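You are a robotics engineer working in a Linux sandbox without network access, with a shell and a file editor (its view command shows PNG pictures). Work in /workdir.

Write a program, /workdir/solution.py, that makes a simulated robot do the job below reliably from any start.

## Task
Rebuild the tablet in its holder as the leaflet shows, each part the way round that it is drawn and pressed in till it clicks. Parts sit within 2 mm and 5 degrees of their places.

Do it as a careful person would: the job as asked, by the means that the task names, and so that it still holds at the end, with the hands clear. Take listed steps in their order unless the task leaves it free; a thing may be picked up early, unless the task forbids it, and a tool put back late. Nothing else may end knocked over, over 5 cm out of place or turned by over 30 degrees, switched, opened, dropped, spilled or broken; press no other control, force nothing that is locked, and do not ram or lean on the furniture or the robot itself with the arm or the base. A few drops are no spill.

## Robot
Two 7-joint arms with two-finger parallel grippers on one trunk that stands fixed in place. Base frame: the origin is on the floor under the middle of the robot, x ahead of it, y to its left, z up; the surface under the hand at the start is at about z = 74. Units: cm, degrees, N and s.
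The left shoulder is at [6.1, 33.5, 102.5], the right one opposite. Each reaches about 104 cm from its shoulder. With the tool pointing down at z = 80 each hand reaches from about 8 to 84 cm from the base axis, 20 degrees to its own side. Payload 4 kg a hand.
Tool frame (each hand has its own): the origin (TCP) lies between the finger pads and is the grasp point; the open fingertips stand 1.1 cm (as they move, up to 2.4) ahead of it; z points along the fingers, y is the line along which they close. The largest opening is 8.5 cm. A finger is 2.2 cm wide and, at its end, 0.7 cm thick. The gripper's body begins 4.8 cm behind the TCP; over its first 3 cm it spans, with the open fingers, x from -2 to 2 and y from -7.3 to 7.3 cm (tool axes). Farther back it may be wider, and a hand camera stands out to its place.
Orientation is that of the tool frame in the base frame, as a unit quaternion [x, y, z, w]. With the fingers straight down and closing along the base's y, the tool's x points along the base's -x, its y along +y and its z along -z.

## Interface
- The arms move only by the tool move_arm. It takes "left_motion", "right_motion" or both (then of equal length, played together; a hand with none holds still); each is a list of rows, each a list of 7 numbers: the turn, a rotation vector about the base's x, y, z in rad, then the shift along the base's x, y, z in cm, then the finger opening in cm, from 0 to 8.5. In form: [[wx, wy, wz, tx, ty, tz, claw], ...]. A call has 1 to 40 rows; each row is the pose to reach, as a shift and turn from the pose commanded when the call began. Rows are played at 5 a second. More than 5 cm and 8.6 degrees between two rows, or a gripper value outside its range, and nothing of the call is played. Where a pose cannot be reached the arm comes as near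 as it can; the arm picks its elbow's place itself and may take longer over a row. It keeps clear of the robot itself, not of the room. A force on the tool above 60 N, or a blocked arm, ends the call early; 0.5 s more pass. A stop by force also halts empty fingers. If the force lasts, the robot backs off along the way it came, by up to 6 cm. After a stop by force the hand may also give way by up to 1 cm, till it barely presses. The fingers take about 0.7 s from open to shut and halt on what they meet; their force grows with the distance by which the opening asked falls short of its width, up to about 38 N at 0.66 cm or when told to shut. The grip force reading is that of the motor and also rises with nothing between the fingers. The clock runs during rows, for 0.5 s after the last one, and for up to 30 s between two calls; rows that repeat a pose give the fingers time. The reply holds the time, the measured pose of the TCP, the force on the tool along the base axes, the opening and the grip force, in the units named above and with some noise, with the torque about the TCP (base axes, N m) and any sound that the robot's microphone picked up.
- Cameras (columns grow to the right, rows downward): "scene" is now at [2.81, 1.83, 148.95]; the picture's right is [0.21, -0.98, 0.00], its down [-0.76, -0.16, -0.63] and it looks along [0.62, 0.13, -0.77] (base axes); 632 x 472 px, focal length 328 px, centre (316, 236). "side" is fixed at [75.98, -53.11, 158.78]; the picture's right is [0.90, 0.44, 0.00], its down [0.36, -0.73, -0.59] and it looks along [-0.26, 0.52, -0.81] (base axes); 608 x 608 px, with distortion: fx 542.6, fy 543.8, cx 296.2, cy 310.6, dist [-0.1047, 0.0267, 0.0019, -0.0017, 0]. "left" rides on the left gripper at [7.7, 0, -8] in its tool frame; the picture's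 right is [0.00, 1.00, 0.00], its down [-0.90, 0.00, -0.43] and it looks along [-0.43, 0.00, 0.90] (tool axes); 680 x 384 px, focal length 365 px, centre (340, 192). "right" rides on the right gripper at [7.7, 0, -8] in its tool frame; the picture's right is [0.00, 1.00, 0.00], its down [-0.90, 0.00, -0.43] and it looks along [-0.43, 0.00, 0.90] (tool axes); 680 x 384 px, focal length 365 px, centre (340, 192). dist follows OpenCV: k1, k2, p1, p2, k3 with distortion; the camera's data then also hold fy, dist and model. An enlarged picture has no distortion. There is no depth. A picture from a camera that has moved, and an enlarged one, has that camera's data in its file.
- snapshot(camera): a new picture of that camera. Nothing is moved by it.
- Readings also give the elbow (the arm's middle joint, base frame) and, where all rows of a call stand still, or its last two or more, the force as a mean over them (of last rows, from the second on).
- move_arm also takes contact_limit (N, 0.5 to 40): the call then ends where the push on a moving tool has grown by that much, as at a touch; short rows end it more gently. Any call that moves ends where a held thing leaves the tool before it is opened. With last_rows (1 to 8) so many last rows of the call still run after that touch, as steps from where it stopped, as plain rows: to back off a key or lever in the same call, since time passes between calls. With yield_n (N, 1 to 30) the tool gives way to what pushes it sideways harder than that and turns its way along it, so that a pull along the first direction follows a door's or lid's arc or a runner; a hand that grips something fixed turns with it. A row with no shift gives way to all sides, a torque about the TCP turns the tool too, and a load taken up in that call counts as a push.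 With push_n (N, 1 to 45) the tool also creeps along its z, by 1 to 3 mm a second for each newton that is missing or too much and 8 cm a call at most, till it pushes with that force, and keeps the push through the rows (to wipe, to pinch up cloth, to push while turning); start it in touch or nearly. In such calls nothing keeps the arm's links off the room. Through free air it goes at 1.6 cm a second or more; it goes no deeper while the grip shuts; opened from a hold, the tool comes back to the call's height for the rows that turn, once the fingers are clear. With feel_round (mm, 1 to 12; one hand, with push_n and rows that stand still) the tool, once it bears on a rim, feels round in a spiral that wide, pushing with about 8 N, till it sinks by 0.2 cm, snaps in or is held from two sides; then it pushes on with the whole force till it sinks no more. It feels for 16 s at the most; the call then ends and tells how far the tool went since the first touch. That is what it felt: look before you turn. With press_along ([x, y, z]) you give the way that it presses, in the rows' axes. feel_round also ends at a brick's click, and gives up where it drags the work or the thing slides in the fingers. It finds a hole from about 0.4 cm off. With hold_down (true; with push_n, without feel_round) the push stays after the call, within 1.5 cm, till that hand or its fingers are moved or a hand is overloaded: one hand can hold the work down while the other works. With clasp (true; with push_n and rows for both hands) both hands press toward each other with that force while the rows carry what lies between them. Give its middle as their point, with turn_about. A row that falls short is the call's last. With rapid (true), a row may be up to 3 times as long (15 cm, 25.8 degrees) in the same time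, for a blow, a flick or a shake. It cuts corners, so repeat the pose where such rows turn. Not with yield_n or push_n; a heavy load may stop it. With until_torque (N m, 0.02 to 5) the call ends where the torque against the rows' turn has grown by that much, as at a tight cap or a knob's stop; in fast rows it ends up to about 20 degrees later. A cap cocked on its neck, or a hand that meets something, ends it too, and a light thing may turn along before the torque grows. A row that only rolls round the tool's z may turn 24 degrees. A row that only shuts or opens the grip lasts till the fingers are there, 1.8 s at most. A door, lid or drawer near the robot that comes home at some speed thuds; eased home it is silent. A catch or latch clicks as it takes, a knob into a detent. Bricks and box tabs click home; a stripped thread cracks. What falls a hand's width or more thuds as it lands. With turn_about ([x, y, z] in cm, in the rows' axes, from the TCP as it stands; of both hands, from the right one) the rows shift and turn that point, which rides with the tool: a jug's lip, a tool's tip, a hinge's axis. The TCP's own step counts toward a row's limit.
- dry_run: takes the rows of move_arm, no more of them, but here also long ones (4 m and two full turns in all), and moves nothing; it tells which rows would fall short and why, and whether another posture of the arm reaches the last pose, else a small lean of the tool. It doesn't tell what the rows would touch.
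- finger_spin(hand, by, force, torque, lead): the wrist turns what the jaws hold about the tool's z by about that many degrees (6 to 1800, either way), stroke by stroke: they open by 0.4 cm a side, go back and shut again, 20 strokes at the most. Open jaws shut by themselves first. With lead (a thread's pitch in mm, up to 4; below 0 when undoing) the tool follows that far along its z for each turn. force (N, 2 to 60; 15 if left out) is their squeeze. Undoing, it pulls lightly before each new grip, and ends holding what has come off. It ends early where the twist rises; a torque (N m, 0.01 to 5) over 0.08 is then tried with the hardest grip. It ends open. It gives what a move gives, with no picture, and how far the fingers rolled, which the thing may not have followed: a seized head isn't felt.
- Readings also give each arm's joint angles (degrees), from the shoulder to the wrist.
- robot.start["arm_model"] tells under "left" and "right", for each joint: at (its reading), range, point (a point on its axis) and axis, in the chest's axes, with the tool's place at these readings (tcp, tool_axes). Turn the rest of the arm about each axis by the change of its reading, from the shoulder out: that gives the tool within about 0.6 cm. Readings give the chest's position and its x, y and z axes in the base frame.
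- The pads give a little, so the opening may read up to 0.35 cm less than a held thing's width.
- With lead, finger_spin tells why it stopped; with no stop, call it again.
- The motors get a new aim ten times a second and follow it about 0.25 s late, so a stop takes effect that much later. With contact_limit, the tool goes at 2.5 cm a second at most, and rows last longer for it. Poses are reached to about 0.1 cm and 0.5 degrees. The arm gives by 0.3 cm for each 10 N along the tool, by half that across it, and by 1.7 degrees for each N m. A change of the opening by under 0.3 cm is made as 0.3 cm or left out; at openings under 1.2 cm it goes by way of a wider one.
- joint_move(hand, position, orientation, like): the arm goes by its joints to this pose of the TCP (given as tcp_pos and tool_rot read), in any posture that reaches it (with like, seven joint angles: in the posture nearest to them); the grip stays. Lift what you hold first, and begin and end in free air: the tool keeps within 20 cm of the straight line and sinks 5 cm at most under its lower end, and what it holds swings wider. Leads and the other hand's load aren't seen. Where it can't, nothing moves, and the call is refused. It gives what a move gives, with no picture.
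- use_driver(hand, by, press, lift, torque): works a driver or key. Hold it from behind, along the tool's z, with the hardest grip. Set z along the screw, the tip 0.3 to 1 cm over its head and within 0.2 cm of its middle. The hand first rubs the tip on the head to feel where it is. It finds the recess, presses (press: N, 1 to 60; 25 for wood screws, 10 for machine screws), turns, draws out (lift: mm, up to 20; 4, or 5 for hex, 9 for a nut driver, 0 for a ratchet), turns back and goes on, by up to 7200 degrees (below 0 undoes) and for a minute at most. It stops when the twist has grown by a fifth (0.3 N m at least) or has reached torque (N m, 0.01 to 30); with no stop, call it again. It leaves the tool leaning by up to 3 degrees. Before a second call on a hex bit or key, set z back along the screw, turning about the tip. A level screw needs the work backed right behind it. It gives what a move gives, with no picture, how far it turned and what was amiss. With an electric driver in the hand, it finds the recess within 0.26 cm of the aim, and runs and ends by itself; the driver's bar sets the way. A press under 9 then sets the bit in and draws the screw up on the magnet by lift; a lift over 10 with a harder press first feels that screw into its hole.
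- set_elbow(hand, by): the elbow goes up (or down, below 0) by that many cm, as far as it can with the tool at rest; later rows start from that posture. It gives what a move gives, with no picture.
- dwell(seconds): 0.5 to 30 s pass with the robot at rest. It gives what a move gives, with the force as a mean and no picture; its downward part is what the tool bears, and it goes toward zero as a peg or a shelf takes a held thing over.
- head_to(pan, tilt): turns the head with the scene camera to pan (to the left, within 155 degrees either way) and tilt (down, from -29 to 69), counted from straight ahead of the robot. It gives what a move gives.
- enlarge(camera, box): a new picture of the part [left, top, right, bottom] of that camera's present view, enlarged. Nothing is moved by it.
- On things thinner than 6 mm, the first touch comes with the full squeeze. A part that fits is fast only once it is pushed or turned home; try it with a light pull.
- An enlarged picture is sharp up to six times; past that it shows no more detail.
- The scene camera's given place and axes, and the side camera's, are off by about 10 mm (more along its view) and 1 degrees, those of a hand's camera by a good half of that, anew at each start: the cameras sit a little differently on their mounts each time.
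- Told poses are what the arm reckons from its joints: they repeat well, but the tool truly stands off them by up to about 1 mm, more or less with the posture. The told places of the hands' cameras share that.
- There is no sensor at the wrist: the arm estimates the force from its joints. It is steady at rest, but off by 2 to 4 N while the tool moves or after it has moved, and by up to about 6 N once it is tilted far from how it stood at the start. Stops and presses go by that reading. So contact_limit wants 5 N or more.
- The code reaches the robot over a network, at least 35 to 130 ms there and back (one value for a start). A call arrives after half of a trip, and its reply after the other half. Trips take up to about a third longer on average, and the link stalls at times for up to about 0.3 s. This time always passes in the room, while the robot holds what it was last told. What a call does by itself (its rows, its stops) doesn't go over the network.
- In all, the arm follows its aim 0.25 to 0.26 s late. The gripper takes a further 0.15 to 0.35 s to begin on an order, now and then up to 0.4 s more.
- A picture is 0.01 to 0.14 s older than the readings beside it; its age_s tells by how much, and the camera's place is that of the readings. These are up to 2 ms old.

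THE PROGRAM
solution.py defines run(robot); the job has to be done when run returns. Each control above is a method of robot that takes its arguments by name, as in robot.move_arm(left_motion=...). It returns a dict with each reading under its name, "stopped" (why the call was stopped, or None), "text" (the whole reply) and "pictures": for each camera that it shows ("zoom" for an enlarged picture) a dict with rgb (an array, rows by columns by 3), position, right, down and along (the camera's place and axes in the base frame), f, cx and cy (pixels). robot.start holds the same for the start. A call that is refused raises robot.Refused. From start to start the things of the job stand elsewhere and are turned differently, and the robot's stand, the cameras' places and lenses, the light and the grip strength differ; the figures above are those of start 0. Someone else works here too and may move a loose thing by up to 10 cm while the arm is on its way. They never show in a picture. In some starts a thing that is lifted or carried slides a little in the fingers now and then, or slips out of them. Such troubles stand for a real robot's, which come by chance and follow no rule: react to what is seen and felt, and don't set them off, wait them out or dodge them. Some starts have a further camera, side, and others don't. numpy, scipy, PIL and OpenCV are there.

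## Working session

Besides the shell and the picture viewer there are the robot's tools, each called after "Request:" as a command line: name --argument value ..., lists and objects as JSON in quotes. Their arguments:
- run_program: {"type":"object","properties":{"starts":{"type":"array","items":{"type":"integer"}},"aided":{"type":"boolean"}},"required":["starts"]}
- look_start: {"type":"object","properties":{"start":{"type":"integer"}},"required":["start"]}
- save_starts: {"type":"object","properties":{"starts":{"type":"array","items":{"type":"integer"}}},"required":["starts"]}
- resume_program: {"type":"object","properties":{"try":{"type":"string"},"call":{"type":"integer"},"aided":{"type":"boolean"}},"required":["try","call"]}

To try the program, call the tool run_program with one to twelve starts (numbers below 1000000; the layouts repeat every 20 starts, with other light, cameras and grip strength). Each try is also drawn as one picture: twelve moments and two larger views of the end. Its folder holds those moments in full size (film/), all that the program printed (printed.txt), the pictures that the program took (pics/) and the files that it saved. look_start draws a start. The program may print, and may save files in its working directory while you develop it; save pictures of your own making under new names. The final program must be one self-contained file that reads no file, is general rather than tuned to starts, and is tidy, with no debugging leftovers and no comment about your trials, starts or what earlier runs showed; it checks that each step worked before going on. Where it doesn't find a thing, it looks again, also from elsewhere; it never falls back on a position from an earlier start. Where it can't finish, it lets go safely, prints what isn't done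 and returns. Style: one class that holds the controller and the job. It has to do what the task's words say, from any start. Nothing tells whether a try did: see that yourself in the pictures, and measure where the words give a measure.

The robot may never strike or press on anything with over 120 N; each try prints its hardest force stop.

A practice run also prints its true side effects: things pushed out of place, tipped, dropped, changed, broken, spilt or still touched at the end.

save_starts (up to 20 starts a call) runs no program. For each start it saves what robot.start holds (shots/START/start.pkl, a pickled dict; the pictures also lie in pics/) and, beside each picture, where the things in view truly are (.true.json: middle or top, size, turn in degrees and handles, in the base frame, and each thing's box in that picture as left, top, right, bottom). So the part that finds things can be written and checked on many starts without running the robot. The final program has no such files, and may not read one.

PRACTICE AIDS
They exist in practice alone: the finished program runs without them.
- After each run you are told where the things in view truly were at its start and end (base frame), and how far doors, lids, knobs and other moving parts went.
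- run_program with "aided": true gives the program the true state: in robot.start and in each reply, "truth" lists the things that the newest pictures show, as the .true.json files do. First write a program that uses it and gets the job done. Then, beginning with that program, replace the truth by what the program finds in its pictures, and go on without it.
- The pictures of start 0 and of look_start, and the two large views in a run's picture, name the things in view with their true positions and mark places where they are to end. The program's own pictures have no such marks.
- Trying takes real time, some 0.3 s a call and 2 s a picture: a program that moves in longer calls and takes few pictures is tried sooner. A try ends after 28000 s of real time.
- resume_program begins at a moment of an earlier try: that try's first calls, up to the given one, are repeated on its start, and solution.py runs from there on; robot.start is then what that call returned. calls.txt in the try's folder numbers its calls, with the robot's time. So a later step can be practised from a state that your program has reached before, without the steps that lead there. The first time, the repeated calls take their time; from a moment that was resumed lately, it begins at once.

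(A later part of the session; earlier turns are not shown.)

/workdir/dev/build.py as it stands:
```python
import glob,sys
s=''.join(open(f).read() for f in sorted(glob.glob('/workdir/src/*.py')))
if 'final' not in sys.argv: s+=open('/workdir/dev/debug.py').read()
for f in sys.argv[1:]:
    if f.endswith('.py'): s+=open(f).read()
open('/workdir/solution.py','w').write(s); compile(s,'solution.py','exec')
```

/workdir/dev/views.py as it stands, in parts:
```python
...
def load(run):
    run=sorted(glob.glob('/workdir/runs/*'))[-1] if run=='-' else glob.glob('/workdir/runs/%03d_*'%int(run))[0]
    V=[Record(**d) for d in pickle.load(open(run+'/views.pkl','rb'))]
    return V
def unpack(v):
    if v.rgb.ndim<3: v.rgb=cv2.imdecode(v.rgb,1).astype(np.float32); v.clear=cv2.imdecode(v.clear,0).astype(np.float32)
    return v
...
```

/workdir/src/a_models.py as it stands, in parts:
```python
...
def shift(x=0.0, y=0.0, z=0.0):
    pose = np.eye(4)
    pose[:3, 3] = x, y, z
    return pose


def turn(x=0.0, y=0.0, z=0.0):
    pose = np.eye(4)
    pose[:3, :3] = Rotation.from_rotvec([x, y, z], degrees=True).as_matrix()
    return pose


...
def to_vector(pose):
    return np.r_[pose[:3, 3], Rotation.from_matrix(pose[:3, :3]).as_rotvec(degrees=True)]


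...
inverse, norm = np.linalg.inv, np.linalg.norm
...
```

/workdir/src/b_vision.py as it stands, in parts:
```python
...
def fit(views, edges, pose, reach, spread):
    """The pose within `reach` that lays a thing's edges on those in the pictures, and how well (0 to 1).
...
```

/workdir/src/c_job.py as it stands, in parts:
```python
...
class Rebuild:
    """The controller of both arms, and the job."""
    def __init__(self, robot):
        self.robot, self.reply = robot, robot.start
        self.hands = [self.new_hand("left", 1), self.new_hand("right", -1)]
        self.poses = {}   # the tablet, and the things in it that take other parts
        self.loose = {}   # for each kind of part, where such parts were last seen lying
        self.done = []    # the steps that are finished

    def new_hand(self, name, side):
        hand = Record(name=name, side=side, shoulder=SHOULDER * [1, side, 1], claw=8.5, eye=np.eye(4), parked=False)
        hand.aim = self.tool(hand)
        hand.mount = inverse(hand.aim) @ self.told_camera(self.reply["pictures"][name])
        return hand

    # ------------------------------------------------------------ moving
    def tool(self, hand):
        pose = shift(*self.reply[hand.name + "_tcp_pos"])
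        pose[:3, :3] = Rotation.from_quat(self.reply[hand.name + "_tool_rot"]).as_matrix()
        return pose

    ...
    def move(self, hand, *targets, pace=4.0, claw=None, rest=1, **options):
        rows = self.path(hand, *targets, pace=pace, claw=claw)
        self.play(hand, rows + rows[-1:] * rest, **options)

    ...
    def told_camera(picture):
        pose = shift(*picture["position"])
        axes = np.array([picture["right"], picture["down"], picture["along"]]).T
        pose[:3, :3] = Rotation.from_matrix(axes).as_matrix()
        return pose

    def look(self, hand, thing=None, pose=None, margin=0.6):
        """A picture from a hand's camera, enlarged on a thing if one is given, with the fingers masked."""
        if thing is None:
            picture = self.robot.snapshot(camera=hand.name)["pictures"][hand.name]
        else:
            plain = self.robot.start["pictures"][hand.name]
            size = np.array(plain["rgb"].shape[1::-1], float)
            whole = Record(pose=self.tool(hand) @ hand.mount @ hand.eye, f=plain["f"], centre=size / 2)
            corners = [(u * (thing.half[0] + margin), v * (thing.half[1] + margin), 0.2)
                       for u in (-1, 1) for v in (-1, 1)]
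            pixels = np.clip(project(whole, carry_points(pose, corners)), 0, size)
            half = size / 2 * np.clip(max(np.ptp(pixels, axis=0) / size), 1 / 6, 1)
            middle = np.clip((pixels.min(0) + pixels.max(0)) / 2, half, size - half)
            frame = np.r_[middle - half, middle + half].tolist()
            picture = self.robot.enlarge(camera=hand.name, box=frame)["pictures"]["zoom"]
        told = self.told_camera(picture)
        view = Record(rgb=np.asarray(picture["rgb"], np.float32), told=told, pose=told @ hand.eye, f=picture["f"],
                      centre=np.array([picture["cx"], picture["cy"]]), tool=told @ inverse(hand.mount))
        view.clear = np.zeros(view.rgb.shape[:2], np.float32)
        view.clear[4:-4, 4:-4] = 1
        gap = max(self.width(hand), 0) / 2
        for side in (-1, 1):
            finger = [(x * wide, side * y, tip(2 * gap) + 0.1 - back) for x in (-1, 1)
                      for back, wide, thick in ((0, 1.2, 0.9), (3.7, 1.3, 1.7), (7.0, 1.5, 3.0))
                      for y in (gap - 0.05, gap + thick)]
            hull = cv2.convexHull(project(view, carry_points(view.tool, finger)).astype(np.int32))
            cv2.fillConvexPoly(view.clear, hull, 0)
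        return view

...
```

View /workdir/runs/016_start4/film.png

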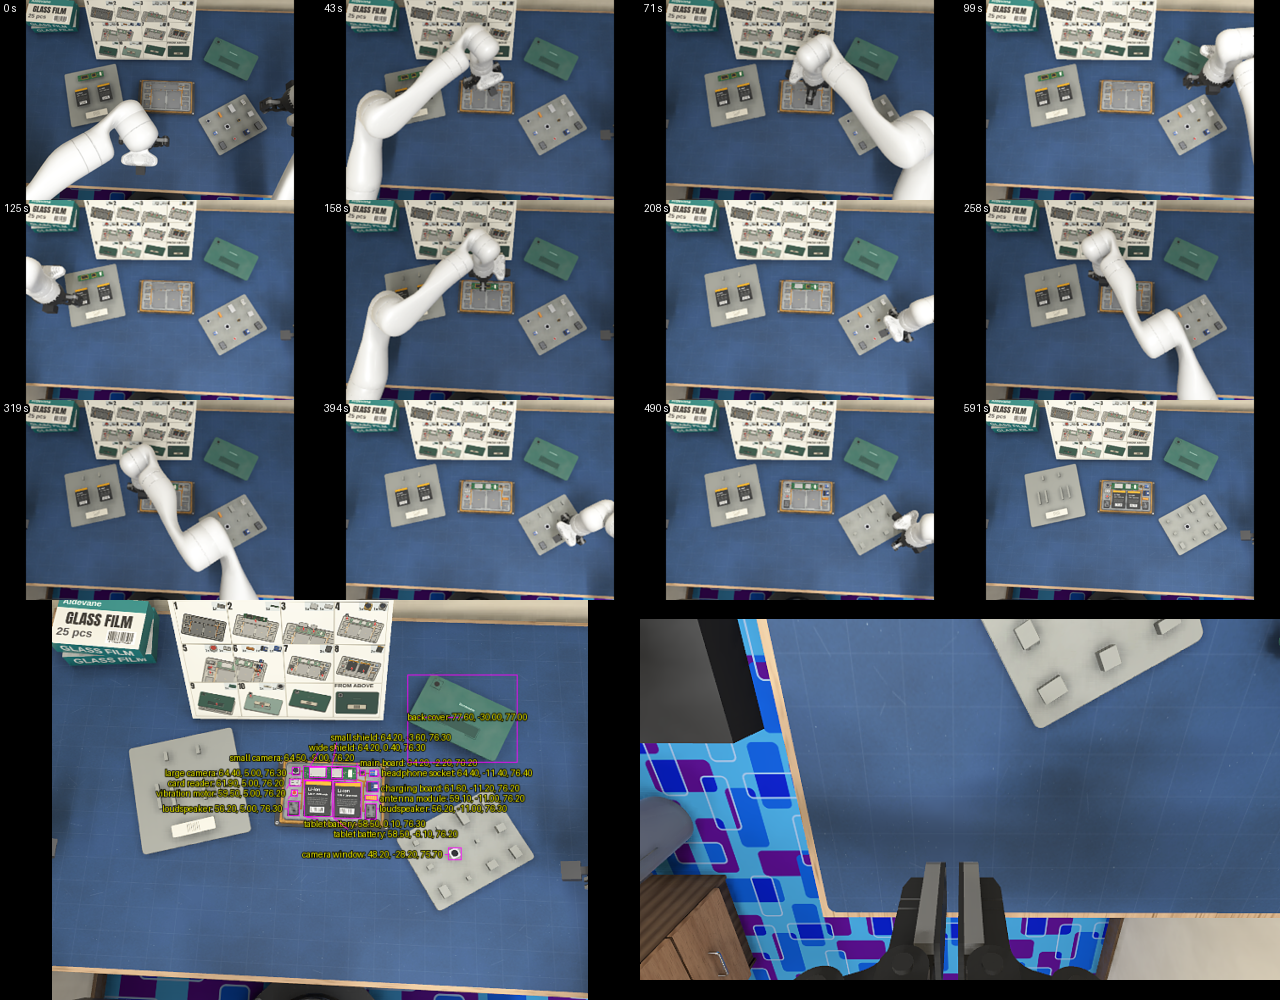

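```bash
cd /workdir && awk '$1>=427 && $1<=451' runs/016_start4/log.txt | cut -c1-200; echo; awk '$1>=470 && $1<=486' runs/016_start4/log.txt | cut -c1-200; echo; awk '$1>=538 && $1<=557' runs/016_start4/log.txt | cut -c1-200;  awk '$1>=576 && $1<=586' runs/016_start4/log.txt | cut -c1-200; python3 dev/views.py 16 3 0.8 check+head check+battery in_hand+head
```

```text
 428.0       ['set_down'] r err [0.03 0.01 0.02] F [-1.2  0.9 -1.9] w 1.58 17.2 q [ 21  55   1  64  -1  61 -19]
 428.0   slid [-0.    0.01  0.    0.    0.    0.13] match 0.98
 428.0   refresh [-0.08 -0.05 -0.03  0.   -0.    0.02] match 0.99
 429.6       ['set_down'] r err [0.   0.   0.01] F [-0.5  0.4  0.1] w 1.58 16.4 q [ 21  56   1  64  -1  60 -19]
 431.1       ['set_down'] r err [ 0.06 -0.02  0.09] F [1.9 0.4 1.1] w 1.58 16.9 q [ 21  56   1  65  -1  59 -19]
 432.7       ['set_down'] r err [0.   0.   0.01] F [-0.2 -0.5 -0.5] w 1.91 0.0 q [ 21  57   1  64  -1  59 -19]
 433.9       ['set_down'] r err [0.06 0.05 0.01] F [ 0.6  0.3 -2.4] w 1.91 0.1 q [ 21  56   1  64  -1  60 -19]
 434.8       ['set_down'] r err [0.04 0.03 0.  ] F [ 1.  -2.1 -1.5] w 1.91 0.0 q [ 21  53   1  62  -1  65 -19]
 434.8   CHECK [-0.02 -0.07 -0.    0.    0.    0.35] match 0.97
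 435.9       ['press'] r err [-0.02  0.03 -0.01] F [ 0.2 -1.2 -2.1] w 0.43 0.1 q [ 21  53   1  62  -1  65 -20]
 437.5       ['press'] r err [-0.02  0.01  0.02] F [ 0.4 -0.8 -1. ] w 0.43 0.0 q [ 21  56   1  64  -1  61 -20]
 438.9       ['press'] r err [0.05 0.04 0.45] F [ 0.5 -1.1  5. ] w 0.2 1.3 q [ 21  56   1  64  -1  60 -20]
 439.9       ['press'] r err [0.07 0.04 0.83] F [-0.6 -1.7 10.7] w 0.2 1.5 q [ 21  56   1  64  -1  60 -20]
 440.8       ['press'] r err [0.09 0.04 1.22] F [-3.1 -2.8 16.5] w 0.2 0.9 q [ 21  56   1  64  -1  60 -20]
 441.8       ['press'] r err [0.1  0.05 1.6 ] F [-5.8 -3.6 22.5] w 0.2 0.9 q [ 21  56   1  64  -1  60 -20]
 442.8       ['press'] r err [0.2  0.09 1.97] F [-8.1 -4.9 29.1] w 0.17 1.0 q [ 21  56   1  64  -1  59 -20]
 443.7       ['press'] r err [0.19 0.09 2.36] F [-10.7  -6.1  35.3] w 0.17 0.9 q [ 21  56   1  64  -1  59 -20]
 444.7       ['press'] r err [0.19 0.11 2.75] F [-13.1  -6.8  41.1] w 0.2 1.2 q [ 21  56   1  64  -1  59 -20]
 446.5       ['press'] r err [-0.01  0.03 -0.03] F [ 0.8 -0.1 -0.9] w 0.43 0.1 q [ 21  56   1  64  -1  60 -20]
 447.6       ['press'] r err [ 0.02 -0.   -0.04] F [-0.8  0.  -2.3] w 0.43 0.0 q [ 21  53   1  62  -1  65 -20]
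 447.6   PRESS False
 449.4       ['run'] r err [ 0.02 -0.   -0.03] F [-0.6 -0.2 -2.2] w 1.06 0.2 q [ 21  53   1  62  -1  65 -20]
 450.6       ['run'] r err [ 0.   -0.02 -0.02] F [ 1.7  0.  -0.3] w 1.06 0.1 q [ 21  51   1  59  -1  70 -20]
 450.6 PLAN loudspeaker ('right', 'cost 1.2', 'w', np.float64(2.2), 'post', array([   0.  ,    0.  ,    0.  , -180.38]))

 470.8       ['set_down'] r err [0.05 0.05 0.07] F [ 0.   1.8 -3.8] w 2.51 0.1 q [ 39  57   4  62  -4  62 -35]
 471.8       ['set_down'] r err [0.05 0.08 0.05] F [ 1.5  0.1 -0.8] w 2.51 0.0 q [ 39  54   4  60  -3  66 -36]
 471.8   CHECK [-0.01 -0.09 -0.    0.    0.   -0.18] match 0.95
 472.9       ['press'] r err [0.04 0.05 0.  ] F [ 0.8  0.1 -2.2] w 0.43 0.0 q [ 39  54   4  59  -3  66 -35]
 474.5       ['press'] r err [ 0.02 -0.   -0.01] F [-2.2  1.6 -1. ] w 0.43 0.0 q [ 39  57   4  62  -4  62 -35]
 475.8       ['press'] r err [0.1  0.07 0.42] F [-0.9  0.9  4.9] w 0.17 0.7 q [ 39  57   4  62  -4  61 -35]
 476.8       ['press'] r err [0.13 0.06 0.8 ] F [-2.3  0.4 10.6] w 0.17 0.5 q [ 39  57   4  62  -4  61 -35]
 477.8       ['press'] r err [0.18 0.07 1.19] F [-4.5 -1.3 16.5] w 0.17 0.5 q [ 39  57   4  62  -4  61 -35]
 478.7       ['press'] r err [0.2  0.08 1.58] F [-6.8 -3.1 22.5] w 0.17 0.1 q [ 39  57   4  62  -4  61 -35]
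 479.7       ['press'] r err [0.21 0.09 1.97] F [-7.1 -4.  27.7] w 0.2 0.4 q [ 39  57   4  62  -4  60 -35]
 480.7       ['press'] r err [0.19 0.15 2.35] F [-8.8 -5.  32.3] w 0.26 1.2 q [ 39  57   4  62  -4  60 -35]
 481.6       ['press'] r err [0.19 0.2  2.74] F [-11.   -6.8  38. ] w 0.43 3.5 q [ 39  57   4  62  -4  61 -35]
 482.6    text: ['heard: snap']
 482.6       ['press'] r err [0.15 0.16 3.05] F [-11.9  -7.9  44. ] w 0.43 3.5 q [ 39  58   4  62  -4  60 -35]
 484.6       ['press'] r err [-0.02  0.02  0.03] F [ 1.   0.3 -2.4] w 0.43 0.1 q [ 39  57   4  62  -4  62 -35]
 485.7       ['press'] r err [0.02 0.05 0.05] F [-0.2 -0.2 -1.1] w 0.43 0.1 q [ 39  54   4  60  -3  66 -36]
 485.7   PRESS True
 485.7   CHECK [-0.04  0.01 -0.    0.   -0.   -0.26] match 0.96
 485.7 PLAN loudspeaker ('right', 'cost 1.4', 'w', np.float64(2.2), 'post', array([   0.  ,    0.  ,    0.  , -180.38]))

 539.5       ['set_down'] l err [ 0.02 -0.03 -0.01] F [ 1.5 -0.1  0.1] w 5.41 16.0 q [ 26  56 -12  64  11  60 -38]
 539.5   slid [-0.   -0.    0.    0.    0.    0.03] match 0.93
 539.5   refresh [-0.08 -0.08  0.02  0.    0.    0.15] match 0.85
 541.1       ['set_down'] l err [-0.03 -0.04 -0.04] F [ 3.  -1.1  2. ] w 5.41 16.3 q [ 26  57 -12  65  11  59 -38]
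 542.7       ['set_down'] l err [ 0.03 -0.12  0.05] F [ 2.  -3.3 -0.2] w 5.41 16.6 q [ 26  57 -12  66  11  58 -38]
 544.3       ['set_down'] l err [ 0.03 -0.   -0.05] F [ 1.  -1.2  1.2] w 5.84 0.1 q [ 26  57 -12  66  11  58 -38]
 545.4       ['set_down'] l err [ 0.02 -0.01 -0.02] F [ 1.3 -0.6  2.5] w 5.84 0.0 q [ 26  56 -12  65  11  59 -38]
 546.4       ['set_down'] l err [-0.02 -0.02  0.03] F [-0.8 -2.1  1.9] w 5.84 0.0 q [ 26  54 -12  64  11  63 -38]
 546.4   CHECK [-0.02 -0.06 -0.    0.    0.   -0.55] match 0.92
 548.0       ['press'] l err [ 0.03 -0.   -0.06] F [ 1.  -1.6  0.8] w 0.56 0.1 q [ 27  54 -12  62  10  65 -38]
 549.6       ['press'] l err [ 0.02 -0.02 -0.03] F [3.  0.8 4.7] w 0.56 0.0 q [ 27  56 -11  64  11  60 -39]
 551.0       ['press'] l err [ 0.07 -0.12  0.36] F [2.  0.7 9.1] w 0.49 0.4 q [ 27  57 -11  64  11  60 -39]
 551.9       ['press'] l err [ 0.07 -0.14  0.75] F [ 0.7  1.5 14.1] w 0.49 0.7 q [ 27  57 -11  64  11  60 -39]
 552.9       ['press'] l err [ 0.09 -0.17  1.13] F [-1.4  3.1 19.5] w 0.49 0.1 q [ 27  57 -11  64  11  60 -39]
 553.9    text: ['heard: snap']
 553.9       ['press'] l err [ 0.12 -0.18  1.5 ] F [-3.3  3.4 25.6] w 0.43 0.4 q [ 27  57 -11  64  11  59 -39]
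 555.2    text: ['heard: pop']
 555.2       ['press'] l err [ 0.05 -0.   -0.03] F [ 2.9 -0.3  3.2] w 0.56 0.1 q [ 27  56 -11  64  11  60 -38]
 556.4       ['press'] l err [0.04 0.01 0.05] F [ 1.4 -1.4  3.7] w 0.56 0.1 q [ 27  54 -11  62  10  65 -38]
 556.4   PRESS True
 556.4   CHECK [ 0.02 -0.03  0.   -0.    0.   -0.42] match 0.90
 556.4 PLAN battery ('left', 'cost 0.2', 'w', np.float64(5.42), 'post', array([  0.  ,   0.  ,   0.  , 179.62]))
 576.0       ['set_down'] l err [ 0.02  0.03 -0.04] F [-0.2 -1.7  1.9] w 5.84 0.1 q [ 32  61 -10  55  10  65 -41]
 577.0       ['set_down'] l err [ 0.01 -0.02 -0.  ] F [2.6 0.9 1.5] w 5.84 0.1 q [ 32  59 -12  53  11  69 -42]
 577.0   CHECK [ 0.06 -0.   -0.    0.   -0.   -0.23] match 0.93
 578.6       ['press'] l err [-0.02  0.01 -0.06] F [2.7 1.2 2.3] w 0.43 0.1 q [ 32  59 -12  51  11  71 -42]
 580.2       ['press'] l err [ 0.04 -0.05 -0.01] F [ 1.9 -0.5  3. ] w 0.43 0.0 q [ 32  61 -11  53  11  66 -42]
 581.5       ['press'] l err [ 0.09 -0.1   0.33] F [1.4 0.2 8.9] w 0.13 1.4 q [ 32  62 -11  54  11  66 -42]
 582.5       ['press'] l err [ 0.08 -0.1   0.69] F [ 0.9  0.4 13. ] w 0.13 0.2 q [ 32  62 -11  54  11  65 -42]
 583.5    text: ['heard: snap']
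 583.5       ['press'] l err [ 0.08 -0.1   1.06] F [-0.4  1.1 18.9] w 0.26 3.0 q [ 32  62 -11  54  11  66 -42]
 584.6       ['press'] l err [ 0.01 -0.04 -0.03] F [ 0.7 -1.   2.8] w 0.43 0.0 q [ 32  61 -11  53  11  66 -42]
 585.8       ['press'] l err [-0.02 -0.01  0.03] F [0.9 0.7 2.8] w 0.43 0.0 q [ 32  58 -11  51  10  71 -42]
 585.8   PRESS True
 585.8   CHECK [ 0.01  0.02 -0.    0.    0.   -0.13] match 0.85
```

View /workdir/dev/a.png

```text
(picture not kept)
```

```bash
cd /workdir && ls shots/4 shots/4/pics; python3 - <<'E'
import json,glob
names=None
for s in range(20):
    T={}
    for f in sorted(glob.glob(f'shots/{s}/pics/*.true.json')):
        d=json.load(open(f))
        d=d if isinstance(d,list) else d.get('things',d)
        for t in d:
            key=t['name']+('' if t['name'] not in('loudspeaker','tablet battery') else str(round(t['middle'][0])))
            T[key]=t
    if s==0: print(list(T.values())[0])
    print(s,' '.join('%s:%d'%(k[:9].replace(' ','_'),[v for kk,v in T[k].items() if 'turn' in kk][0]) for k in sorted(T)))
E
```

```text
shots/4:
pics
start.pkl

shots/4/pics:
000_left.json
000_left.png
000_left.true.json
000_right.json
000_right.png
000_right.true.json
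000_scene.json
000_scene.png
000_scene.true.json
000_side.json
000_side.png
000_side.true.jsonTraceback (most recent call last):
  File "<stdin>", line 9, in <module>
KeyError: 'middle'
```

```bash
cd /workdir && head -c 900 shots/4/pics/000_scene.true.json; echo; awk '$1>=414 && $1<=428' runs/016_start4/log.txt | cut -c1-200; ls runs/016_start4 runs/016_start4/pics | head -30; grep -n "" runs/016_start4/calls.txt | sed -n 325,345p | cut -c1-200; du -sh runs
```

```text
{"time_s": 0.0, "things": [{"name": "main board", "centre": [67.8, 30.0, 75.7], "size": [11.2, 2.6, 0.4], "yaw": -75.0, "tilt": 0, "foot_top_z": [75.5, 75.9], "box": [122, 167, 184, 192]}, {"name": "large camera", "centre": [50.1, -20.5, 75.8], "size": [1.4, 1.4, 0.6], "yaw": -62.0, "tilt": 0, "foot_top_z": [75.5, 76.1], "box": [424, 281, 435, 291]}, {"name": "small camera", "centre": [51.1, -33.0, 75.8], "size": [1.0, 1.0, 0.5], "yaw": -62.0, "tilt": 0, "foot_top_z": [75.5, 76.0], "box": [498, 280, 506, 287]}, {"name": "card reader", "centre": [58.8, -34.9, 75.7], "size": [2.2, 1.4, 0.4], "yaw": 34.0, "tilt": 0, "foot_top_z": [75.5, 75.9], "box": [505, 234, 519, 248]}, {"name": "vibration motor", "centre": [43.4, -31.1, 75.7], "size": [1.2, 1.2, 0.4], "yaw": -57.0, "tilt": 0, "foot_top_z": [75.5, 75.9], "box": [488, 324, 496, 331]}, {"name": "headphone socket", "centre": [45.3, -23.4, 7
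 414.8       ['press'] r err [0.01 0.07 0.01] F [-0.9  1.1 -1.8] w 0.59 0.1 q [ 10  52 -23  69  20  63  55]
 414.8   PRESS True
 414.8   CHECK [-0.04  0.05 -0.    0.    0.    0.32] match 0.92
 414.8 PLAN headphone socket ('right', 'cost 0.8', 'w', np.float64(1.6), 'post', array([   0.  ,    0.  ,    0.  , -180.38]))
 417.3       ['pick'] r err [ 0.02 -0.03  0.04] F [ 0.8  0.8 -0.2] w 2.61 0.1 q [  7  31  -9 112   8  38  12]
 418.4       ['measure'] r err [ 0.02 -0.05 -0.02] F [ 3.  -0.4 -0.8] w 2.61 0.0 q [  6  25 -10 124   8  31  12]
 419.7       ['measure'] r err [0.06 0.03 0.03] F [ 0.5  0.1 -2.4] w 2.61 0.1 q [  7  32 -10 111   8  38  12]
 419.7   measured [ 45.17 -23.34  75.48   0.    -0.   -56.81] z-floor -0.48 match 0.92
 420.6       ['pick'] r err [-0.01  0.    0.04] F [ 0.1 -0.8 -0.5] w 2.61 0.1 q [  8  35  -8 113   9  33  11]
 422.2       ['pick'] r err [ 0.01  0.   -0.01] F [-0.5 -0.1  0.3] w 2.61 0.1 q [  8  37  -8 114   9  30  11]
 424.0       ['pick'] r err [ 0.02  0.   -0.  ] F [-0.5 -0.1  0.4] w 1.58 16.3 q [  8  37  -8 114   9  30  11]
 425.2       ['pick'] r err [ 0.02  0.02 -0.01] F [ 0.8  0.2 -0.7] w 1.58 16.2 q [  7  34  -9 113   8  34  12]
 425.2   held [ 0.    0.1   0.03  0.06 -0.16 -0.65] match 1.00 w 1.58
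 428.0       ['set_down'] r err [0.03 0.01 0.02] F [-1.2  0.9 -1.9] w 1.58 17.2 q [ 21  55   1  64  -1  61 -19]
 428.0   slid [-0.    0.01  0.    0.    0.    0.13] match 0.98
 428.0   refresh [-0.08 -0.05 -0.03  0.   -0.    0.02] match 0.99
runs/016_start4:
calls.txt
film
film.png
log.txt
pics
printed.txt
solution.py
views.pkl

runs/016_start4/pics:
000_left.json
000_left.png
000_right.json
000_right.png
000_scene.json
000_scene.png
000_side.json
000_side.png
005_left.json
005_left.png
008_left.json
008_left.png
010_left.json
010_left.png
013_left.json
013_left.png
015_left.json
015_left.png
018_left.json
325:325 435.9 s move_arm
326:326 437.5 s move_arm
327:327 438.9 s move_arm
328:328 439.9 s move_arm
329:329 440.8 s move_arm
330:330 441.8 s move_arm
331:331 442.8 s move_arm
332:332 443.7 s move_arm
333:333 444.7 s move_arm
334:334 446.5 s move_arm
335:335 447.6 s move_arm
336:336 449.4 s move_arm
337:337 450.6 s move_arm
338:338 452.9 s move_arm
339:339 454.1 s move_arm
340:340 454.2 s enlarge
341:341 455.4 s move_arm
342:342 455.5 s enlarge
343:343 456.4 s move_arm
344:344 457.9 s move_arm
345:345 459.9 s move_arm
352M	runs
```

```bash
cd /workdir && df -h /workdir | tail -1 && cat > dev/t4.py <<'E'
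exec(open('/workdir/dev/views.py').read().split("if __name__")[0])
V=load(sys.argv[1])
for i,v in enumerate(V):
    if ' pick ' in v.tag:
        vs=[unpack(x) for x in V[i-2:i+1]]; edges=v.best[0]; p0=V[i-1].best[1]
        out=[]
        for x in vs:
            p,m=fit([x],edges,p0,0.3,[.3,.3,0,0,0,3]); q,m2=fit([x],edges,p,0.15,[1,1,1,0,0,3])
            d=(p[:3,3]-p0[:3,3])@v.tool[:3,:3]; e=(q[:3,3]-p0[:3,3])@v.tool[:3,:3]
            out.append('%s free %s'%(d[:2].round(2),e.round(2)))
        print('%-28s'%v.tag,' | '.join(out), (inverse(v.tool)@V[i-1].tool)[:3,3].round(2))
E
python3 dev/t4.py 16
```

```text
/dev/vda        252G  1.9G   80G   3% /
35 pick l main board         [-0.03 -0.01] free [-0.03 -0.02  0.02] | [0.03 0.01] free [-0.02  0.01  0.1 ] | [-0.02  0.07] free [-0.07  0.07  0.08] [ 0.1  -0.02 -4.48]
42 pick r wide shield        [-0.01  0.01] free [-0.01  0.02  0.02] | [ 0.01 -0.01] free [ 0.   -0.01  0.01] | [-0.   -0.13] free [ 0.03 -0.13 -0.04] [ 0.09  0.05 -4.45]
49 pick r small shield       [-0.03 -0.01] free [ 0.07 -0.06 -0.13] | [0.01 0.01] free [ 0.02  0.01 -0.01] | [-0.03 -0.1 ] free [ 0.04 -0.1  -0.09] [ 0.04  0.11 -4.46]
56 pick r large camera       [0.02 0.01] free [ 0.1   0.09 -0.19] | [-0.02 -0.  ] free [ 0.05 -0.   -0.12] | [-0.05 -0.02] free [ 0.12 -0.01 -0.2 ] [ 0.39 -0.33 -5.24]
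63 pick r small camera       [0.01 0.01] free [ 0.07  0.08 -0.15] | [-0.02 -0.01] free [-0.01 -0.01 -0.03] | [-0.07 -0.03] free [-0.03 -0.03 -0.04] [ 0.01 -0.01 -4.51]
70 pick r vibration motor    [0.   0.02] free [-0.    0.02  0.04] | [-0.   -0.02] free [-0.04 -0.02  0.07] | [-0.07 -0.13] free [ 0.02 -0.12 -0.11] [ 0.19 -0.03 -4.48]
77 pick r card reader        [-0.03  0.01] free [-0.01 -0.03 -0.14] | [ 0.03 -0.01] free [ 0.08 -0.01 -0.09] | [-0.01 -0.07] free [-0.18 -0.08  0.2 ] [ 0.12 -0.04 -4.56]
84 pick r antenna            [-0.    0.07] free [ 0.02  0.03 -0.22] | [ 0. -0.] free [ 0.05 -0.   -0.09] | [-0.03 -0.11] free [-0.05 -0.11  0.03] [ 0.2   0.03 -4.56]
91 pick r charging board     [0. 0.] free [ 0.05 -0.03 -0.06] | [-0.  0.] free [ 0.05  0.   -0.1 ] | [-0.06 -0.02] free [-0.04 -0.01 -0.02] [ 0.07  0.12 -4.54]
98 pick r headphone socket   [-0.01  0.03] free [-0.02  0.04  0.1 ] | [ 0.01 -0.02] free [-0.03 -0.02  0.06] | [-0.01 -0.12] free [-0.03 -0.12  0.03] [ 0.26 -0.01 -4.55]
104 pick r loudspeaker       [-0.02  0.02] free [-0.    0.   -0.11] | [ 0.01 -0.02] free [ 0.02 -0.01 -0.02] | [ 0.03 -0.09] free [-0.02 -0.1   0.06] [ 0.19 -0.04 -4.46]
111 pick r loudspeaker       [-0.03  0.01] free [-0.03 -0.   -0.03] | [ 0.02 -0.02] free [ 0.01 -0.02  0.02] | [ 0.04 -0.13] free [-0.07 -0.14  0.12] [ 0.07  0.02 -4.49]
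118 pick l battery           [-0.01  0.01] free [ 0.   -0.01 -0.06] | [ 0.01 -0.  ] free [ 0.   -0.    0.01] | [-0.02 -0.04] free [-0.02 -0.05 -0.  ] [ 0.06  0.02 -4.37]
125 pick l battery           [-0.01 -0.01] free [ 0.02 -0.03 -0.08] | [0.   0.01] free [ 0.01  0.   -0.01] | [-0.02  0.01] free [ 0.01 -0.01 -0.06] [ 0.02  0.01 -4.62]
```

```bash
cd /workdir && cat > dev/t5.py <<'E'
exec(open('/workdir/dev/views.py').read().split("if __name__")[0])
V=load('16')
for i in (96,97,98,99,100,101):
    v=V[i]; print(v.tag,'tool',to_vector(v.tool),'best',to_vector(v.best[1]),'init',to_vector(v.best[3]), 'in tool',to_vector(inverse(v.tool)@v.best[1])[:3])
E
python3 dev/t5.py; cat runs/016_start4/pics/3*_zoom.json | head -c 700
```

```text
96 measure r headphone socket tool [  38.414  -25.013   82.623 -172.398  -51.315    0.096] best [ 45.163 -23.371  75.502   0.     -0.    -57.181] init [ 45.347 -23.252  75.502  -0.     -0.    -56.964] in tool [6.551 2.333 7.113]
97 measure r headphone socket tool [  45.247  -23.165   82.671 -172.384  -51.332    0.188] best [ 45.156 -23.35   75.451   0.     -0.    -56.81 ] init [ 45.15  -23.332  75.449   0.     -0.    -56.93 ] in tool [-0.167  0.126  7.219]
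98 pick r headphone socket tool [  45.02   -23.305   78.118 -172.372  -51.351    0.16 ] best [ 45.103 -23.249  75.485   0.     -0.    -57.472] init [ 45.173 -23.341  75.485   0.     -0.    -56.81 ] in tool [0.103 0.005 2.633]
99 in_hand r headphone socket tool [ 64.163 -11.388  80.298 179.989   0.306   0.37 ] best [ 64.282 -11.393  77.665   0.095  -0.367 -90.323] init [ 64.276 -11.393  77.665   0.095  -0.367 -90.456] in tool [0.109 0.005 2.633]
100 refresh r tablet tool [ 64.152 -11.398  80.289 179.989   0.31    0.358] best [ 59.89   -2.93   75.936  -0.     -0.    -90.368] init [ 59.941  -3.012  75.968  -0.     -0.    -90.384] in tool [-4.25  -8.484  4.335]
101 check r headphone socket tool [ 64.114 -11.233  83.176 179.997   0.265  -0.068] best [ 64.271 -11.337  76.036  -0.     -0.    -90.017] init [ 64.336 -11.359  76.036  -0.     -0.    -90.368] in tool [0.162 0.104 7.14 ]
{"position": [58.89, -3.44, 88.17], "right": [1.0, 0.001, 0.001], "down": [0.0005, -0.906, 0.4232], "along": [0.0014, -0.4232, -0.906], "f": 1626.6, "cx": 376.8, "cy": -194.4, "age_s": 0.042}{"position": [58.89, -3.44, 88.17], "right": [1.0, 0.0009, 0.001], "down": [0.0004, -0.9061, 0.4231], "along": [0.0014, -0.4231, -0.9061], "f": 364.8, "cx": 340.0, "cy": 192.0, "age_s": 0.029}{"position": [58.82, -3.45, 91.11], "right": [1.0, 0.0002, 0.0038], "down": [-0.0014, -0.9061, 0.423], "along": [0.0036, -0.4231, -0.9061], "f": 1981.3, "cx": 377.2, "cy": 63.0, "age_s": 0.039}{"position": [58.9, -3.35, 91.39], "right": [1.0, -0.0093, 0.0009], "down": [-0.0088, -0.9031, 0.4293], "along": [-0.0032, -
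```

```bash
cd /workdir && python3 - <<'E'
import json,glob
for s in range(20):
    T={}
    for f in sorted(glob.glob(f'shots/{s}/pics/*.true.json')):
        for t in json.load(open(f))['things']:
            key=t['name']+('' if t['name'] not in('loudspeaker','tablet battery') else str(round(t['centre'][0])))
            T[key]=t
    ab=lambda k:''.join(w[:3] for w in k.split())[:6]
    print(s,' '.join('%s:%d'%(ab(k),T[k]['yaw']) for k in sorted(T)))
E
python3 - <<'E'
import pickle,numpy as np
from scipy.spatial.transform import Rotation as R
for s in range(0,20,3):
    d=pickle.load(open(f'/workdir/shots/{s}/start.pkl','rb'))
    for h in('left','right'):
        M=R.from_quat(d[h+'_tool_rot']).as_matrix(); p=d['pictures'][h]
        print(s,h,((np.array(p['position'])-d[h+'_tcp_pos'])@M).round(2),(np.array(p['along'])@M).round(4),end=' | ')
    print()
E
```

```text
0 antmod:1 baccov:-96 camwin:-91 carrea:5 chaboa:-87 heasoc:-86 larcam:-91 lou:-85 maiboa:-80 smacam:-92 smashi:-92 tabbat:-79 tabbat:-79 vibmot:-87 widshi:2
1 antmod:10 baccov:-114 camwin:-82 carrea:13 chaboa:-78 heasoc:-77 larcam:-83 lou:-79 lou:-77 maiboa:-91 smacam:-83 smashi:-83 tabbat:-90 vibmot:-78 widshi:11
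2 antmod:-8 baccov:-102 camwin:-100 carrea:-4 chaboa:-96 heasoc:-95 larcam:-100 lou:-94 lou:-96 maiboa:-87 smacam:-100 smashi:-100 tabbat:-86 vibmot:-96 widshi:-7
3 antmod:-23 baccov:-90 camwin:-115 carrea:-19 chaboa:-110 heasoc:-109 larcam:-115 lou:-109 lou:-111 maiboa:-115 smacam:-115 smashi:-115 tabbat:-114 tabbat:-114 vibmot:-110 widshi:-21
4 antmod:31 baccov:-116 camwin:-61 carrea:34 chaboa:-57 heasoc:-56 larcam:-62 lou:-58 lou:-56 maiboa:-75 smacam:-62 smashi:-62 tabbat:-74 tabbat:-73 vibmot:-57 widshi:32
5 antmod:1 baccov:-85 camwin:-91 carrea:4 chaboa:-87 heasoc:-86 larcam:-91 lou:-85 maiboa:-88 smacam:-92 smashi:-92 tabbat:-87 vibmot:-87 widshi:2
6 antmod:-33 baccov:-114 camwin:-125 carrea:-29 chaboa:-121 heasoc:-120 larcam:-125 lou:-119 lou:-122 maiboa:-81 smacam:-126 smashi:-125 tabbat:-80 tabbat:-80 vibmot:-121 widshi:-32
7 antmod:31 baccov:-73 camwin:-61 carrea:35 chaboa:-57 heasoc:-56 larcam:-61 lou:-58 lou:-55 maiboa:-94 smacam:-62 smashi:-61 tabbat:-92 tabbat:-92 vibmot:-57 widshi:32
8 antmod:-17 baccov:-102 camwin:-109 carrea:-13 chaboa:-105 heasoc:-104 larcam:-109 lou:-103 lou:-105 maiboa:-88 smacam:-109 smashi:-109 tabbat:-86 vibmot:-104 widshi:-15
9 antmod:-4 baccov:-79 camwin:-96 carrea:0 chaboa:-92 heasoc:-91 larcam:-96 lou:-90 lou:-92 maiboa:-94 smacam:-96 smashi:-96 tabbat:-93 vibmot:-92 widshi:-3
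10 antmod:22 baccov:-85 camwin:-70 carrea:25 chaboa:-66 heasoc:-65 larcam:-70 lou:-67 lou:-65 maiboa:-84 smacam:-71 smashi:-71 tabbat:-83 tabbat:-83 vibmot:-66 widshi:23
11 antmod:-1 baccov:-100 camwin:-93 carrea:3 chaboa:-89 heasoc:-88 larcam:-93 lou:-87 maiboa:-105 smacam:-94 smashi:-94 tabbat:-104 tabbat:-104 vibmot:-89 widshi:0
12 antmod:-8 baccov:-114 camwin:-100 carrea:-4 chaboa:-96 heasoc:-95 larcam:-100 lou:-94 lou:-96 maiboa:-87 smacam:-100 smashi:-100 tabbat:-86 vibmot:-96 widshi:-7
13 antmod:-21 baccov:-75 camwin:-113 carrea:-18 chaboa:-109 heasoc:-108 larcam:-114 lou:-108 lou:-110 maiboa:-62 smacam:-114 smashi:-114 tabbat:-61 tabbat:-61 vibmot:-109 widshi:-20
14 antmod:-26 baccov:-99 camwin:-118 carrea:-23 chaboa:-114 heasoc:-113 larcam:-119 lou:-113 lou:-115 maiboa:-84 smacam:-119 smashi:-119 tabbat:-82 tabbat:-82 vibmot:-114 widshi:-25
15 antmod:1 baccov:-63 camwin:-91 carrea:4 chaboa:-87 heasoc:-86 larcam:-92 lou:-88 lou:-86 maiboa:-93 smacam:-92 smashi:-92 tabbat:-92 tabbat:-92 vibmot:-87 widshi:2
16 antmod:-17 baccov:-89 camwin:-109 carrea:-14 chaboa:-105 heasoc:-104 larcam:-110 lou:-104 lou:-106 maiboa:-101 smacam:-110 smashi:-110 tabbat:-100 tabbat:-100 vibmot:-105 widshi:-16
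17 antmod:-34 baccov:-92 camwin:-126 carrea:-30 chaboa:-121 heasoc:-120 larcam:-126 lou:-120 lou:-122 maiboa:-102 smacam:-126 smashi:-126 tabbat:-101 tabbat:-101 vibmot:-121 widshi:-32
18 antmod:1 baccov:-79 camwin:-91 carrea:5 chaboa:-87 heasoc:-86 larcam:-91 lou:-85 maiboa:-98 smacam:-91 smashi:-91 tabbat:-97 tabbat:-97 vibmot:-87 widshi:2
19 antmod:3 baccov:-73 camwin:-89 carrea:6 chaboa:-85 heasoc:-84 larcam:-90 lou:-84 maiboa:-63 smacam:-90 smashi:-90 tabbat:-62 tabbat:-62 vibmot:-85 widshi:4
0 left [ 7.6  -0.02 -7.99] [-4.310e-01 -2.000e-04  9.023e-01] | 0 right [ 7.6   0.02 -7.97] [-0.4312 -0.0016  0.9023] | 
3 left [ 7.63 -0.06 -7.98] [-0.4298 -0.0012  0.9029] | 3 right [ 7.63 -0.06 -7.98] [-4.297e-01 -1.000e-04  9.030e-01] | 
6 left [ 7.63  0.03 -7.98] [-0.4303 -0.0013  0.9027] | 6 right [ 7.65  0.04 -7.97] [-4.297e-01 -7.000e-04  9.030e-01] | 
9 left [ 7.66  0.06 -7.97] [-0.4302 -0.0017  0.9027] | 9 right [ 7.7   0.06 -7.98] [-0.4293 -0.001   0.9032] | 
12 left [ 7.69 -0.09 -7.97] [-4.303e-01 -9.000e-04  9.027e-01] | 12 right [ 7.66 -0.08 -7.96] [-4.302e-01 -4.000e-04  9.027e-01] | 
15 left [ 7.74 -0.08 -7.94] [-4.314e-01  9.000e-04  9.021e-01] | 15 right [ 7.62 -0.01 -7.97] [-4.298e-01 -6.000e-04  9.030e-01] | 
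18 left [ 7.63  0.04 -8.01] [-0.4308 -0.0023  0.9024] | 18 right [ 7.69  0.07 -7.97] [-0.4311 -0.002   0.9022] | 
```

```bash
cd /workdir && cat > dev/p1.py <<'E'

def run(robot):
    j = Rebuild(robot); h = j.hands[1]; h.claw = 0.5
    def show(tag):
        r = j.reply; print(tag, r["time_s"], r["right_tcp_pos"], r["right_force"], r["right_torque"], r["right_grip_width"], r["stopped"], [l for l in r["text"].split("\n") if not l.startswith(("left", "right", "time", "chest", "head"))])
    show("start")
    s = robot.snapshot(camera="right"); print(list(s)); 
    j.reply = s
    print(to_vector(inverse(j.tool(h)) @ j.told_camera(s["pictures"]["right"])))
    j.move(h, shift(z=-0.4) @ h.aim); show("near")
    for n in (8, 16, 24):
        j.reply = robot.move_arm(right_motion=[[0, 0, 0, 0, 0, 0, 0.5]] * 6, push_n=n); show("push %d" % n)
    j.reply = robot.move_arm(right_motion=[[0, 0, 0, 0, 0, 0, 0.5]] * 6); show("still")
    for n in (16, 24, 35):
        j.reply = robot.move_arm(right_motion=[[0, 0, 0, 0, 0, 0, 0.5]] * 8, push_n=n, yield_n=2); show("push yield %d" % n)
    j.reply = robot.move_arm(right_motion=[[0, 0, 0, 0, 0, 1, 0.5]] * 6); show("up")
    s = robot.snapshot(camera="right"); j.reply = s
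    print(to_vector(inverse(j.tool(h)) @ j.told_camera(s["pictures"]["right"])))
E
python3 dev/build.py dev/p1.py
```

```text
(no output)
```

Request:
resume_program --try "016_start4" --call 326 --aided true

```text
start 4: the program crashed; ended at 438 s after 0 calls; force stops 0; side effects: none; picture: runs/017_start4/film.png
truly, at the start (base frame, cm): main board middle [67.8, 30.0, 75.7], turned -75.0 degrees; large camera middle [50.1, -20.5, 75.8], turned -62.0 degrees; small camera middle [51.1, -33.0, 75.8], turned -62.0 degrees; card reader middle [58.8, -34.9, 75.7], turned 34.0 degrees; vibration motor middle [43.4, -31.1, 75.7], turned -57.0 degrees; headphone socket middle [45.3, -23.4, 75.8], turned -56.0 degrees; charging board middle [46.3, -35.8, 75.7], turned -57.0 degrees; antenna module middle [53.0, -25.3, 75.7], turned 31.0 degrees; loudspeaker middle [40.5, -26.3, 75.8], turned -58.0 degrees; loudspeaker middle [49.2, -40.6, 75.8], turned -56.0 degrees; tablet battery middle [58.2, 32.3, 75.7], turned -74.0 degrees; tablet battery middle [60.7, 23.1, 75.7], turned -73.0 degrees; wide shield middle [55.9, -30.1, 75.7], turned 32.0 degrees; small shield middle [54.0, -37.8, 75.7], turned -62.0 degrees; back cover middle [77.6, -30.0, 77.0], turned -116.0 degrees; camera window middle [48.2, -28.2, 75.7], turned -61.0 degrees
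truly, at the end (base frame, cm): main board middle [64.2, -2.2, 76.2], turned -90.0 degrees; large camera middle [64.4, 5.0, 76.3], turned -1.0 degrees; small camera middle [64.5, -9.0, 76.2], turned -1.0 degrees; card reader middle [61.9, 5.0, 76.2], turned 90.0 degrees; vibration motor middle [59.5, 5.0, 76.2], turned -59.0 degrees; headphone socket middle [64.4, -11.4, 76.4], turned -90.0 degrees; charging board middle [61.6, -11.2, 76.2], turned -90.0 degrees; antenna module middle [59.1, -11.0, 76.2], turned 88.0 degrees; loudspeaker middle [40.5, -26.2, 75.8], turned -58.0 degrees; loudspeaker middle [49.2, -40.7, 75.8], turned -56.0 degrees; tablet battery middle [58.2, 32.3, 75.7], turned -74.0 degrees; tablet battery middle [60.7, 23.1, 75.7], turned -73.0 degrees; wide shield middle [64.2, 0.4, 76.3], turned 90.0 degrees; small shield middle [64.2, -3.6, 76.3], turned -91.0 degrees; back cover middle [77.6, -30.0, 77.0], turned -116.0 degrees; camera window middle [48.2, -28.2, 75.7], turned -62.0 degrees
Traceback (most recent call last):
  File "solution.py", line 867, in run
    j = Rebuild(robot); h = j.hands[1]; h.claw = 0.5
  File "solution.py", line 813, in _i
    def _i(self, robot): _init(self, robot); _J[0] = self
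                         ~~~~~^^^^^^^^^^^^^
  File "solution.py", line 387, in __init__
    self.hands = [self.new_hand("left", 1), self.new_hand("right", -1)]
                  ~~~~~~~~~~~~~^^^^^^^^^^^
  File "solution.py", line 395, in new_hand
    hand.mount = inverse(hand.aim) @ self.told_camera(self.reply["pictures"][name])
                                                      ~~~~~~~~~~~~~~~~~~~~~~^^^^^^
KeyError: 'left'
```

```bash
cd /workdir && python3 - <<'E'
s=open('src/c_job.py').read()
old=s[s.index("        hand.aim = self.tool(hand)\n        hand.mount"):s.index("        return hand\n")]
new='''        self.reply = self.robot.snapshot(camera=name)
        hand.aim, hand.plain = self.tool(hand), self.reply["pictures"][name]
        hand.mount = inverse(hand.aim) @ self.told_camera(hand.plain)
'''
s=s.replace(old,new)
s=s.replace('plain = self.robot.start["pictures"][hand.name]','plain = hand.plain')
open('src/c_job.py','w').write(s)
E
python3 dev/build.py dev/p1.py
```

```text
(no output)
```

Request:
resume_program --try "016_start4" --call 326 --aided true

```text
start 4: the program crashed; ended at 438 s after 1 calls; force stops 0; side effects: none; picture: runs/018_start4/film.png
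truly, at the start (base frame, cm): main board middle [67.8, 30.0, 75.7], turned -75.0 degrees; large camera middle [50.1, -20.5, 75.8], turned -62.0 degrees; small camera middle [51.1, -33.0, 75.8], turned -62.0 degrees; card reader middle [58.8, -34.9, 75.7], turned 34.0 degrees; vibration motor middle [43.4, -31.1, 75.7], turned -57.0 degrees; headphone socket middle [45.3, -23.4, 75.8], turned -56.0 degrees; charging board middle [46.3, -35.8, 75.7], turned -57.0 degrees; antenna module middle [53.0, -25.3, 75.7], turned 31.0 degrees; loudspeaker middle [40.5, -26.3, 75.8], turned -58.0 degrees; loudspeaker middle [49.2, -40.6, 75.8], turned -56.0 degrees; tablet battery middle [58.2, 32.3, 75.7], turned -74.0 degrees; tablet battery middle [60.7, 23.1, 75.7], turned -73.0 degrees; wide shield middle [55.9, -30.1, 75.7], turned 32.0 degrees; small shield middle [54.0, -37.8, 75.7], turned -62.0 degrees; back cover middle [77.6, -30.0, 77.0], turned -116.0 degrees; camera window middle [48.2, -28.2, 75.7], turned -61.0 degrees
truly, at the end (base frame, cm): main board middle [64.2, -2.2, 76.2], turned -90.0 degrees; large camera middle [64.4, 5.0, 76.3], turned -1.0 degrees; small camera middle [64.5, -9.0, 76.2], turned -1.0 degrees; card reader middle [61.9, 5.0, 76.2], turned 90.0 degrees; vibration motor middle [59.5, 5.0, 76.2], turned -59.0 degrees; headphone socket middle [64.4, -11.4, 76.4], turned -90.0 degrees; charging board middle [61.6, -11.2, 76.2], turned -90.0 degrees; antenna module middle [59.1, -11.0, 76.2], turned 88.0 degrees; loudspeaker middle [40.5, -26.2, 75.8], turned -58.0 degrees; loudspeaker middle [49.2, -40.7, 75.8], turned -56.0 degrees; tablet battery middle [58.2, 32.3, 75.7], turned -74.0 degrees; tablet battery middle [60.7,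 23.1, 75.7], turned -73.0 degrees; wide shield middle [64.2, 0.4, 76.3], turned 90.0 degrees; small shield middle [64.2, -3.6, 76.3], turned -91.0 degrees; back cover middle [77.6, -30.0, 77.0], turned -116.0 degrees; camera window middle [48.2, -28.2, 75.7], turned -62.0 degrees
Traceback (most recent call last):
  File "solution.py", line 868, in run
    j = Rebuild(robot); h = j.hands[1]; h.claw = 0.5
  File "solution.py", line 814, in _i
    def _i(self, robot): _init(self, robot); _J[0] = self
                         ~~~~~^^^^^^^^^^^^^
  File "solution.py", line 387, in __init__
    self.hands = [self.new_hand("left", 1), self.new_hand("right", -1)]
                  ~~~~~~~~~~~~~^^^^^^^^^^^
  File "solution.py", line 395, in new_hand
    hand.aim, hand.plain = self.tool(hand), self.reply["pictures"][name]
                           ~~~~~~~~~^^^^^^
  File "solution.py", line 402, in tool
    pose = shift(*self.reply[hand.name + "_tcp_pos"])
                  ~~~~~~~~~~^^^^^^^^^^^^^^^^^^^^^^^^
KeyError: 'left_tcp_pos'
```

```bash
cd /workdir && python3 - <<'E'
s=open('src/c_job.py').read()
old=s[s.index("        self.reply = self.robot.snapshot(camera=name)"):s.index("        hand.mount = inverse")]
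new='''        hand.aim, hand.plain = self.tool(hand), self.robot.snapshot(camera=name)["pictures"][name]
'''
s=s.replace(old,new)
s=s.replace("self.robot, self.reply = robot, robot.start","self.robot, self.reply = robot, robot.dwell(seconds=0.5)")
open('src/c_job.py','w').write(s)
s=open('dev/p1.py').read()
s=s.replace("    j.reply = s\n","").replace("; j.reply = s\n","\n")
s+='''    for hh in j.hands: print(hh.name, to_vector(hh.mount))
    j.move(h, shift(-15, -20, 5) @ j.tool(h) @ turn(z=-60)); s = robot.snapshot(camera="right")
    print(to_vector(inverse(j.tool(h)) @ j.told_camera(s["pictures"]["right"])))
'''
s=s.replace("    j.move(h, shift(-15","    h.aim = j.tool(h); j.move(h, shift(-15")
open('dev/p1.py','w').write(s)
E
python3 dev/build.py dev/p1.py
```

```text
(no output)
```

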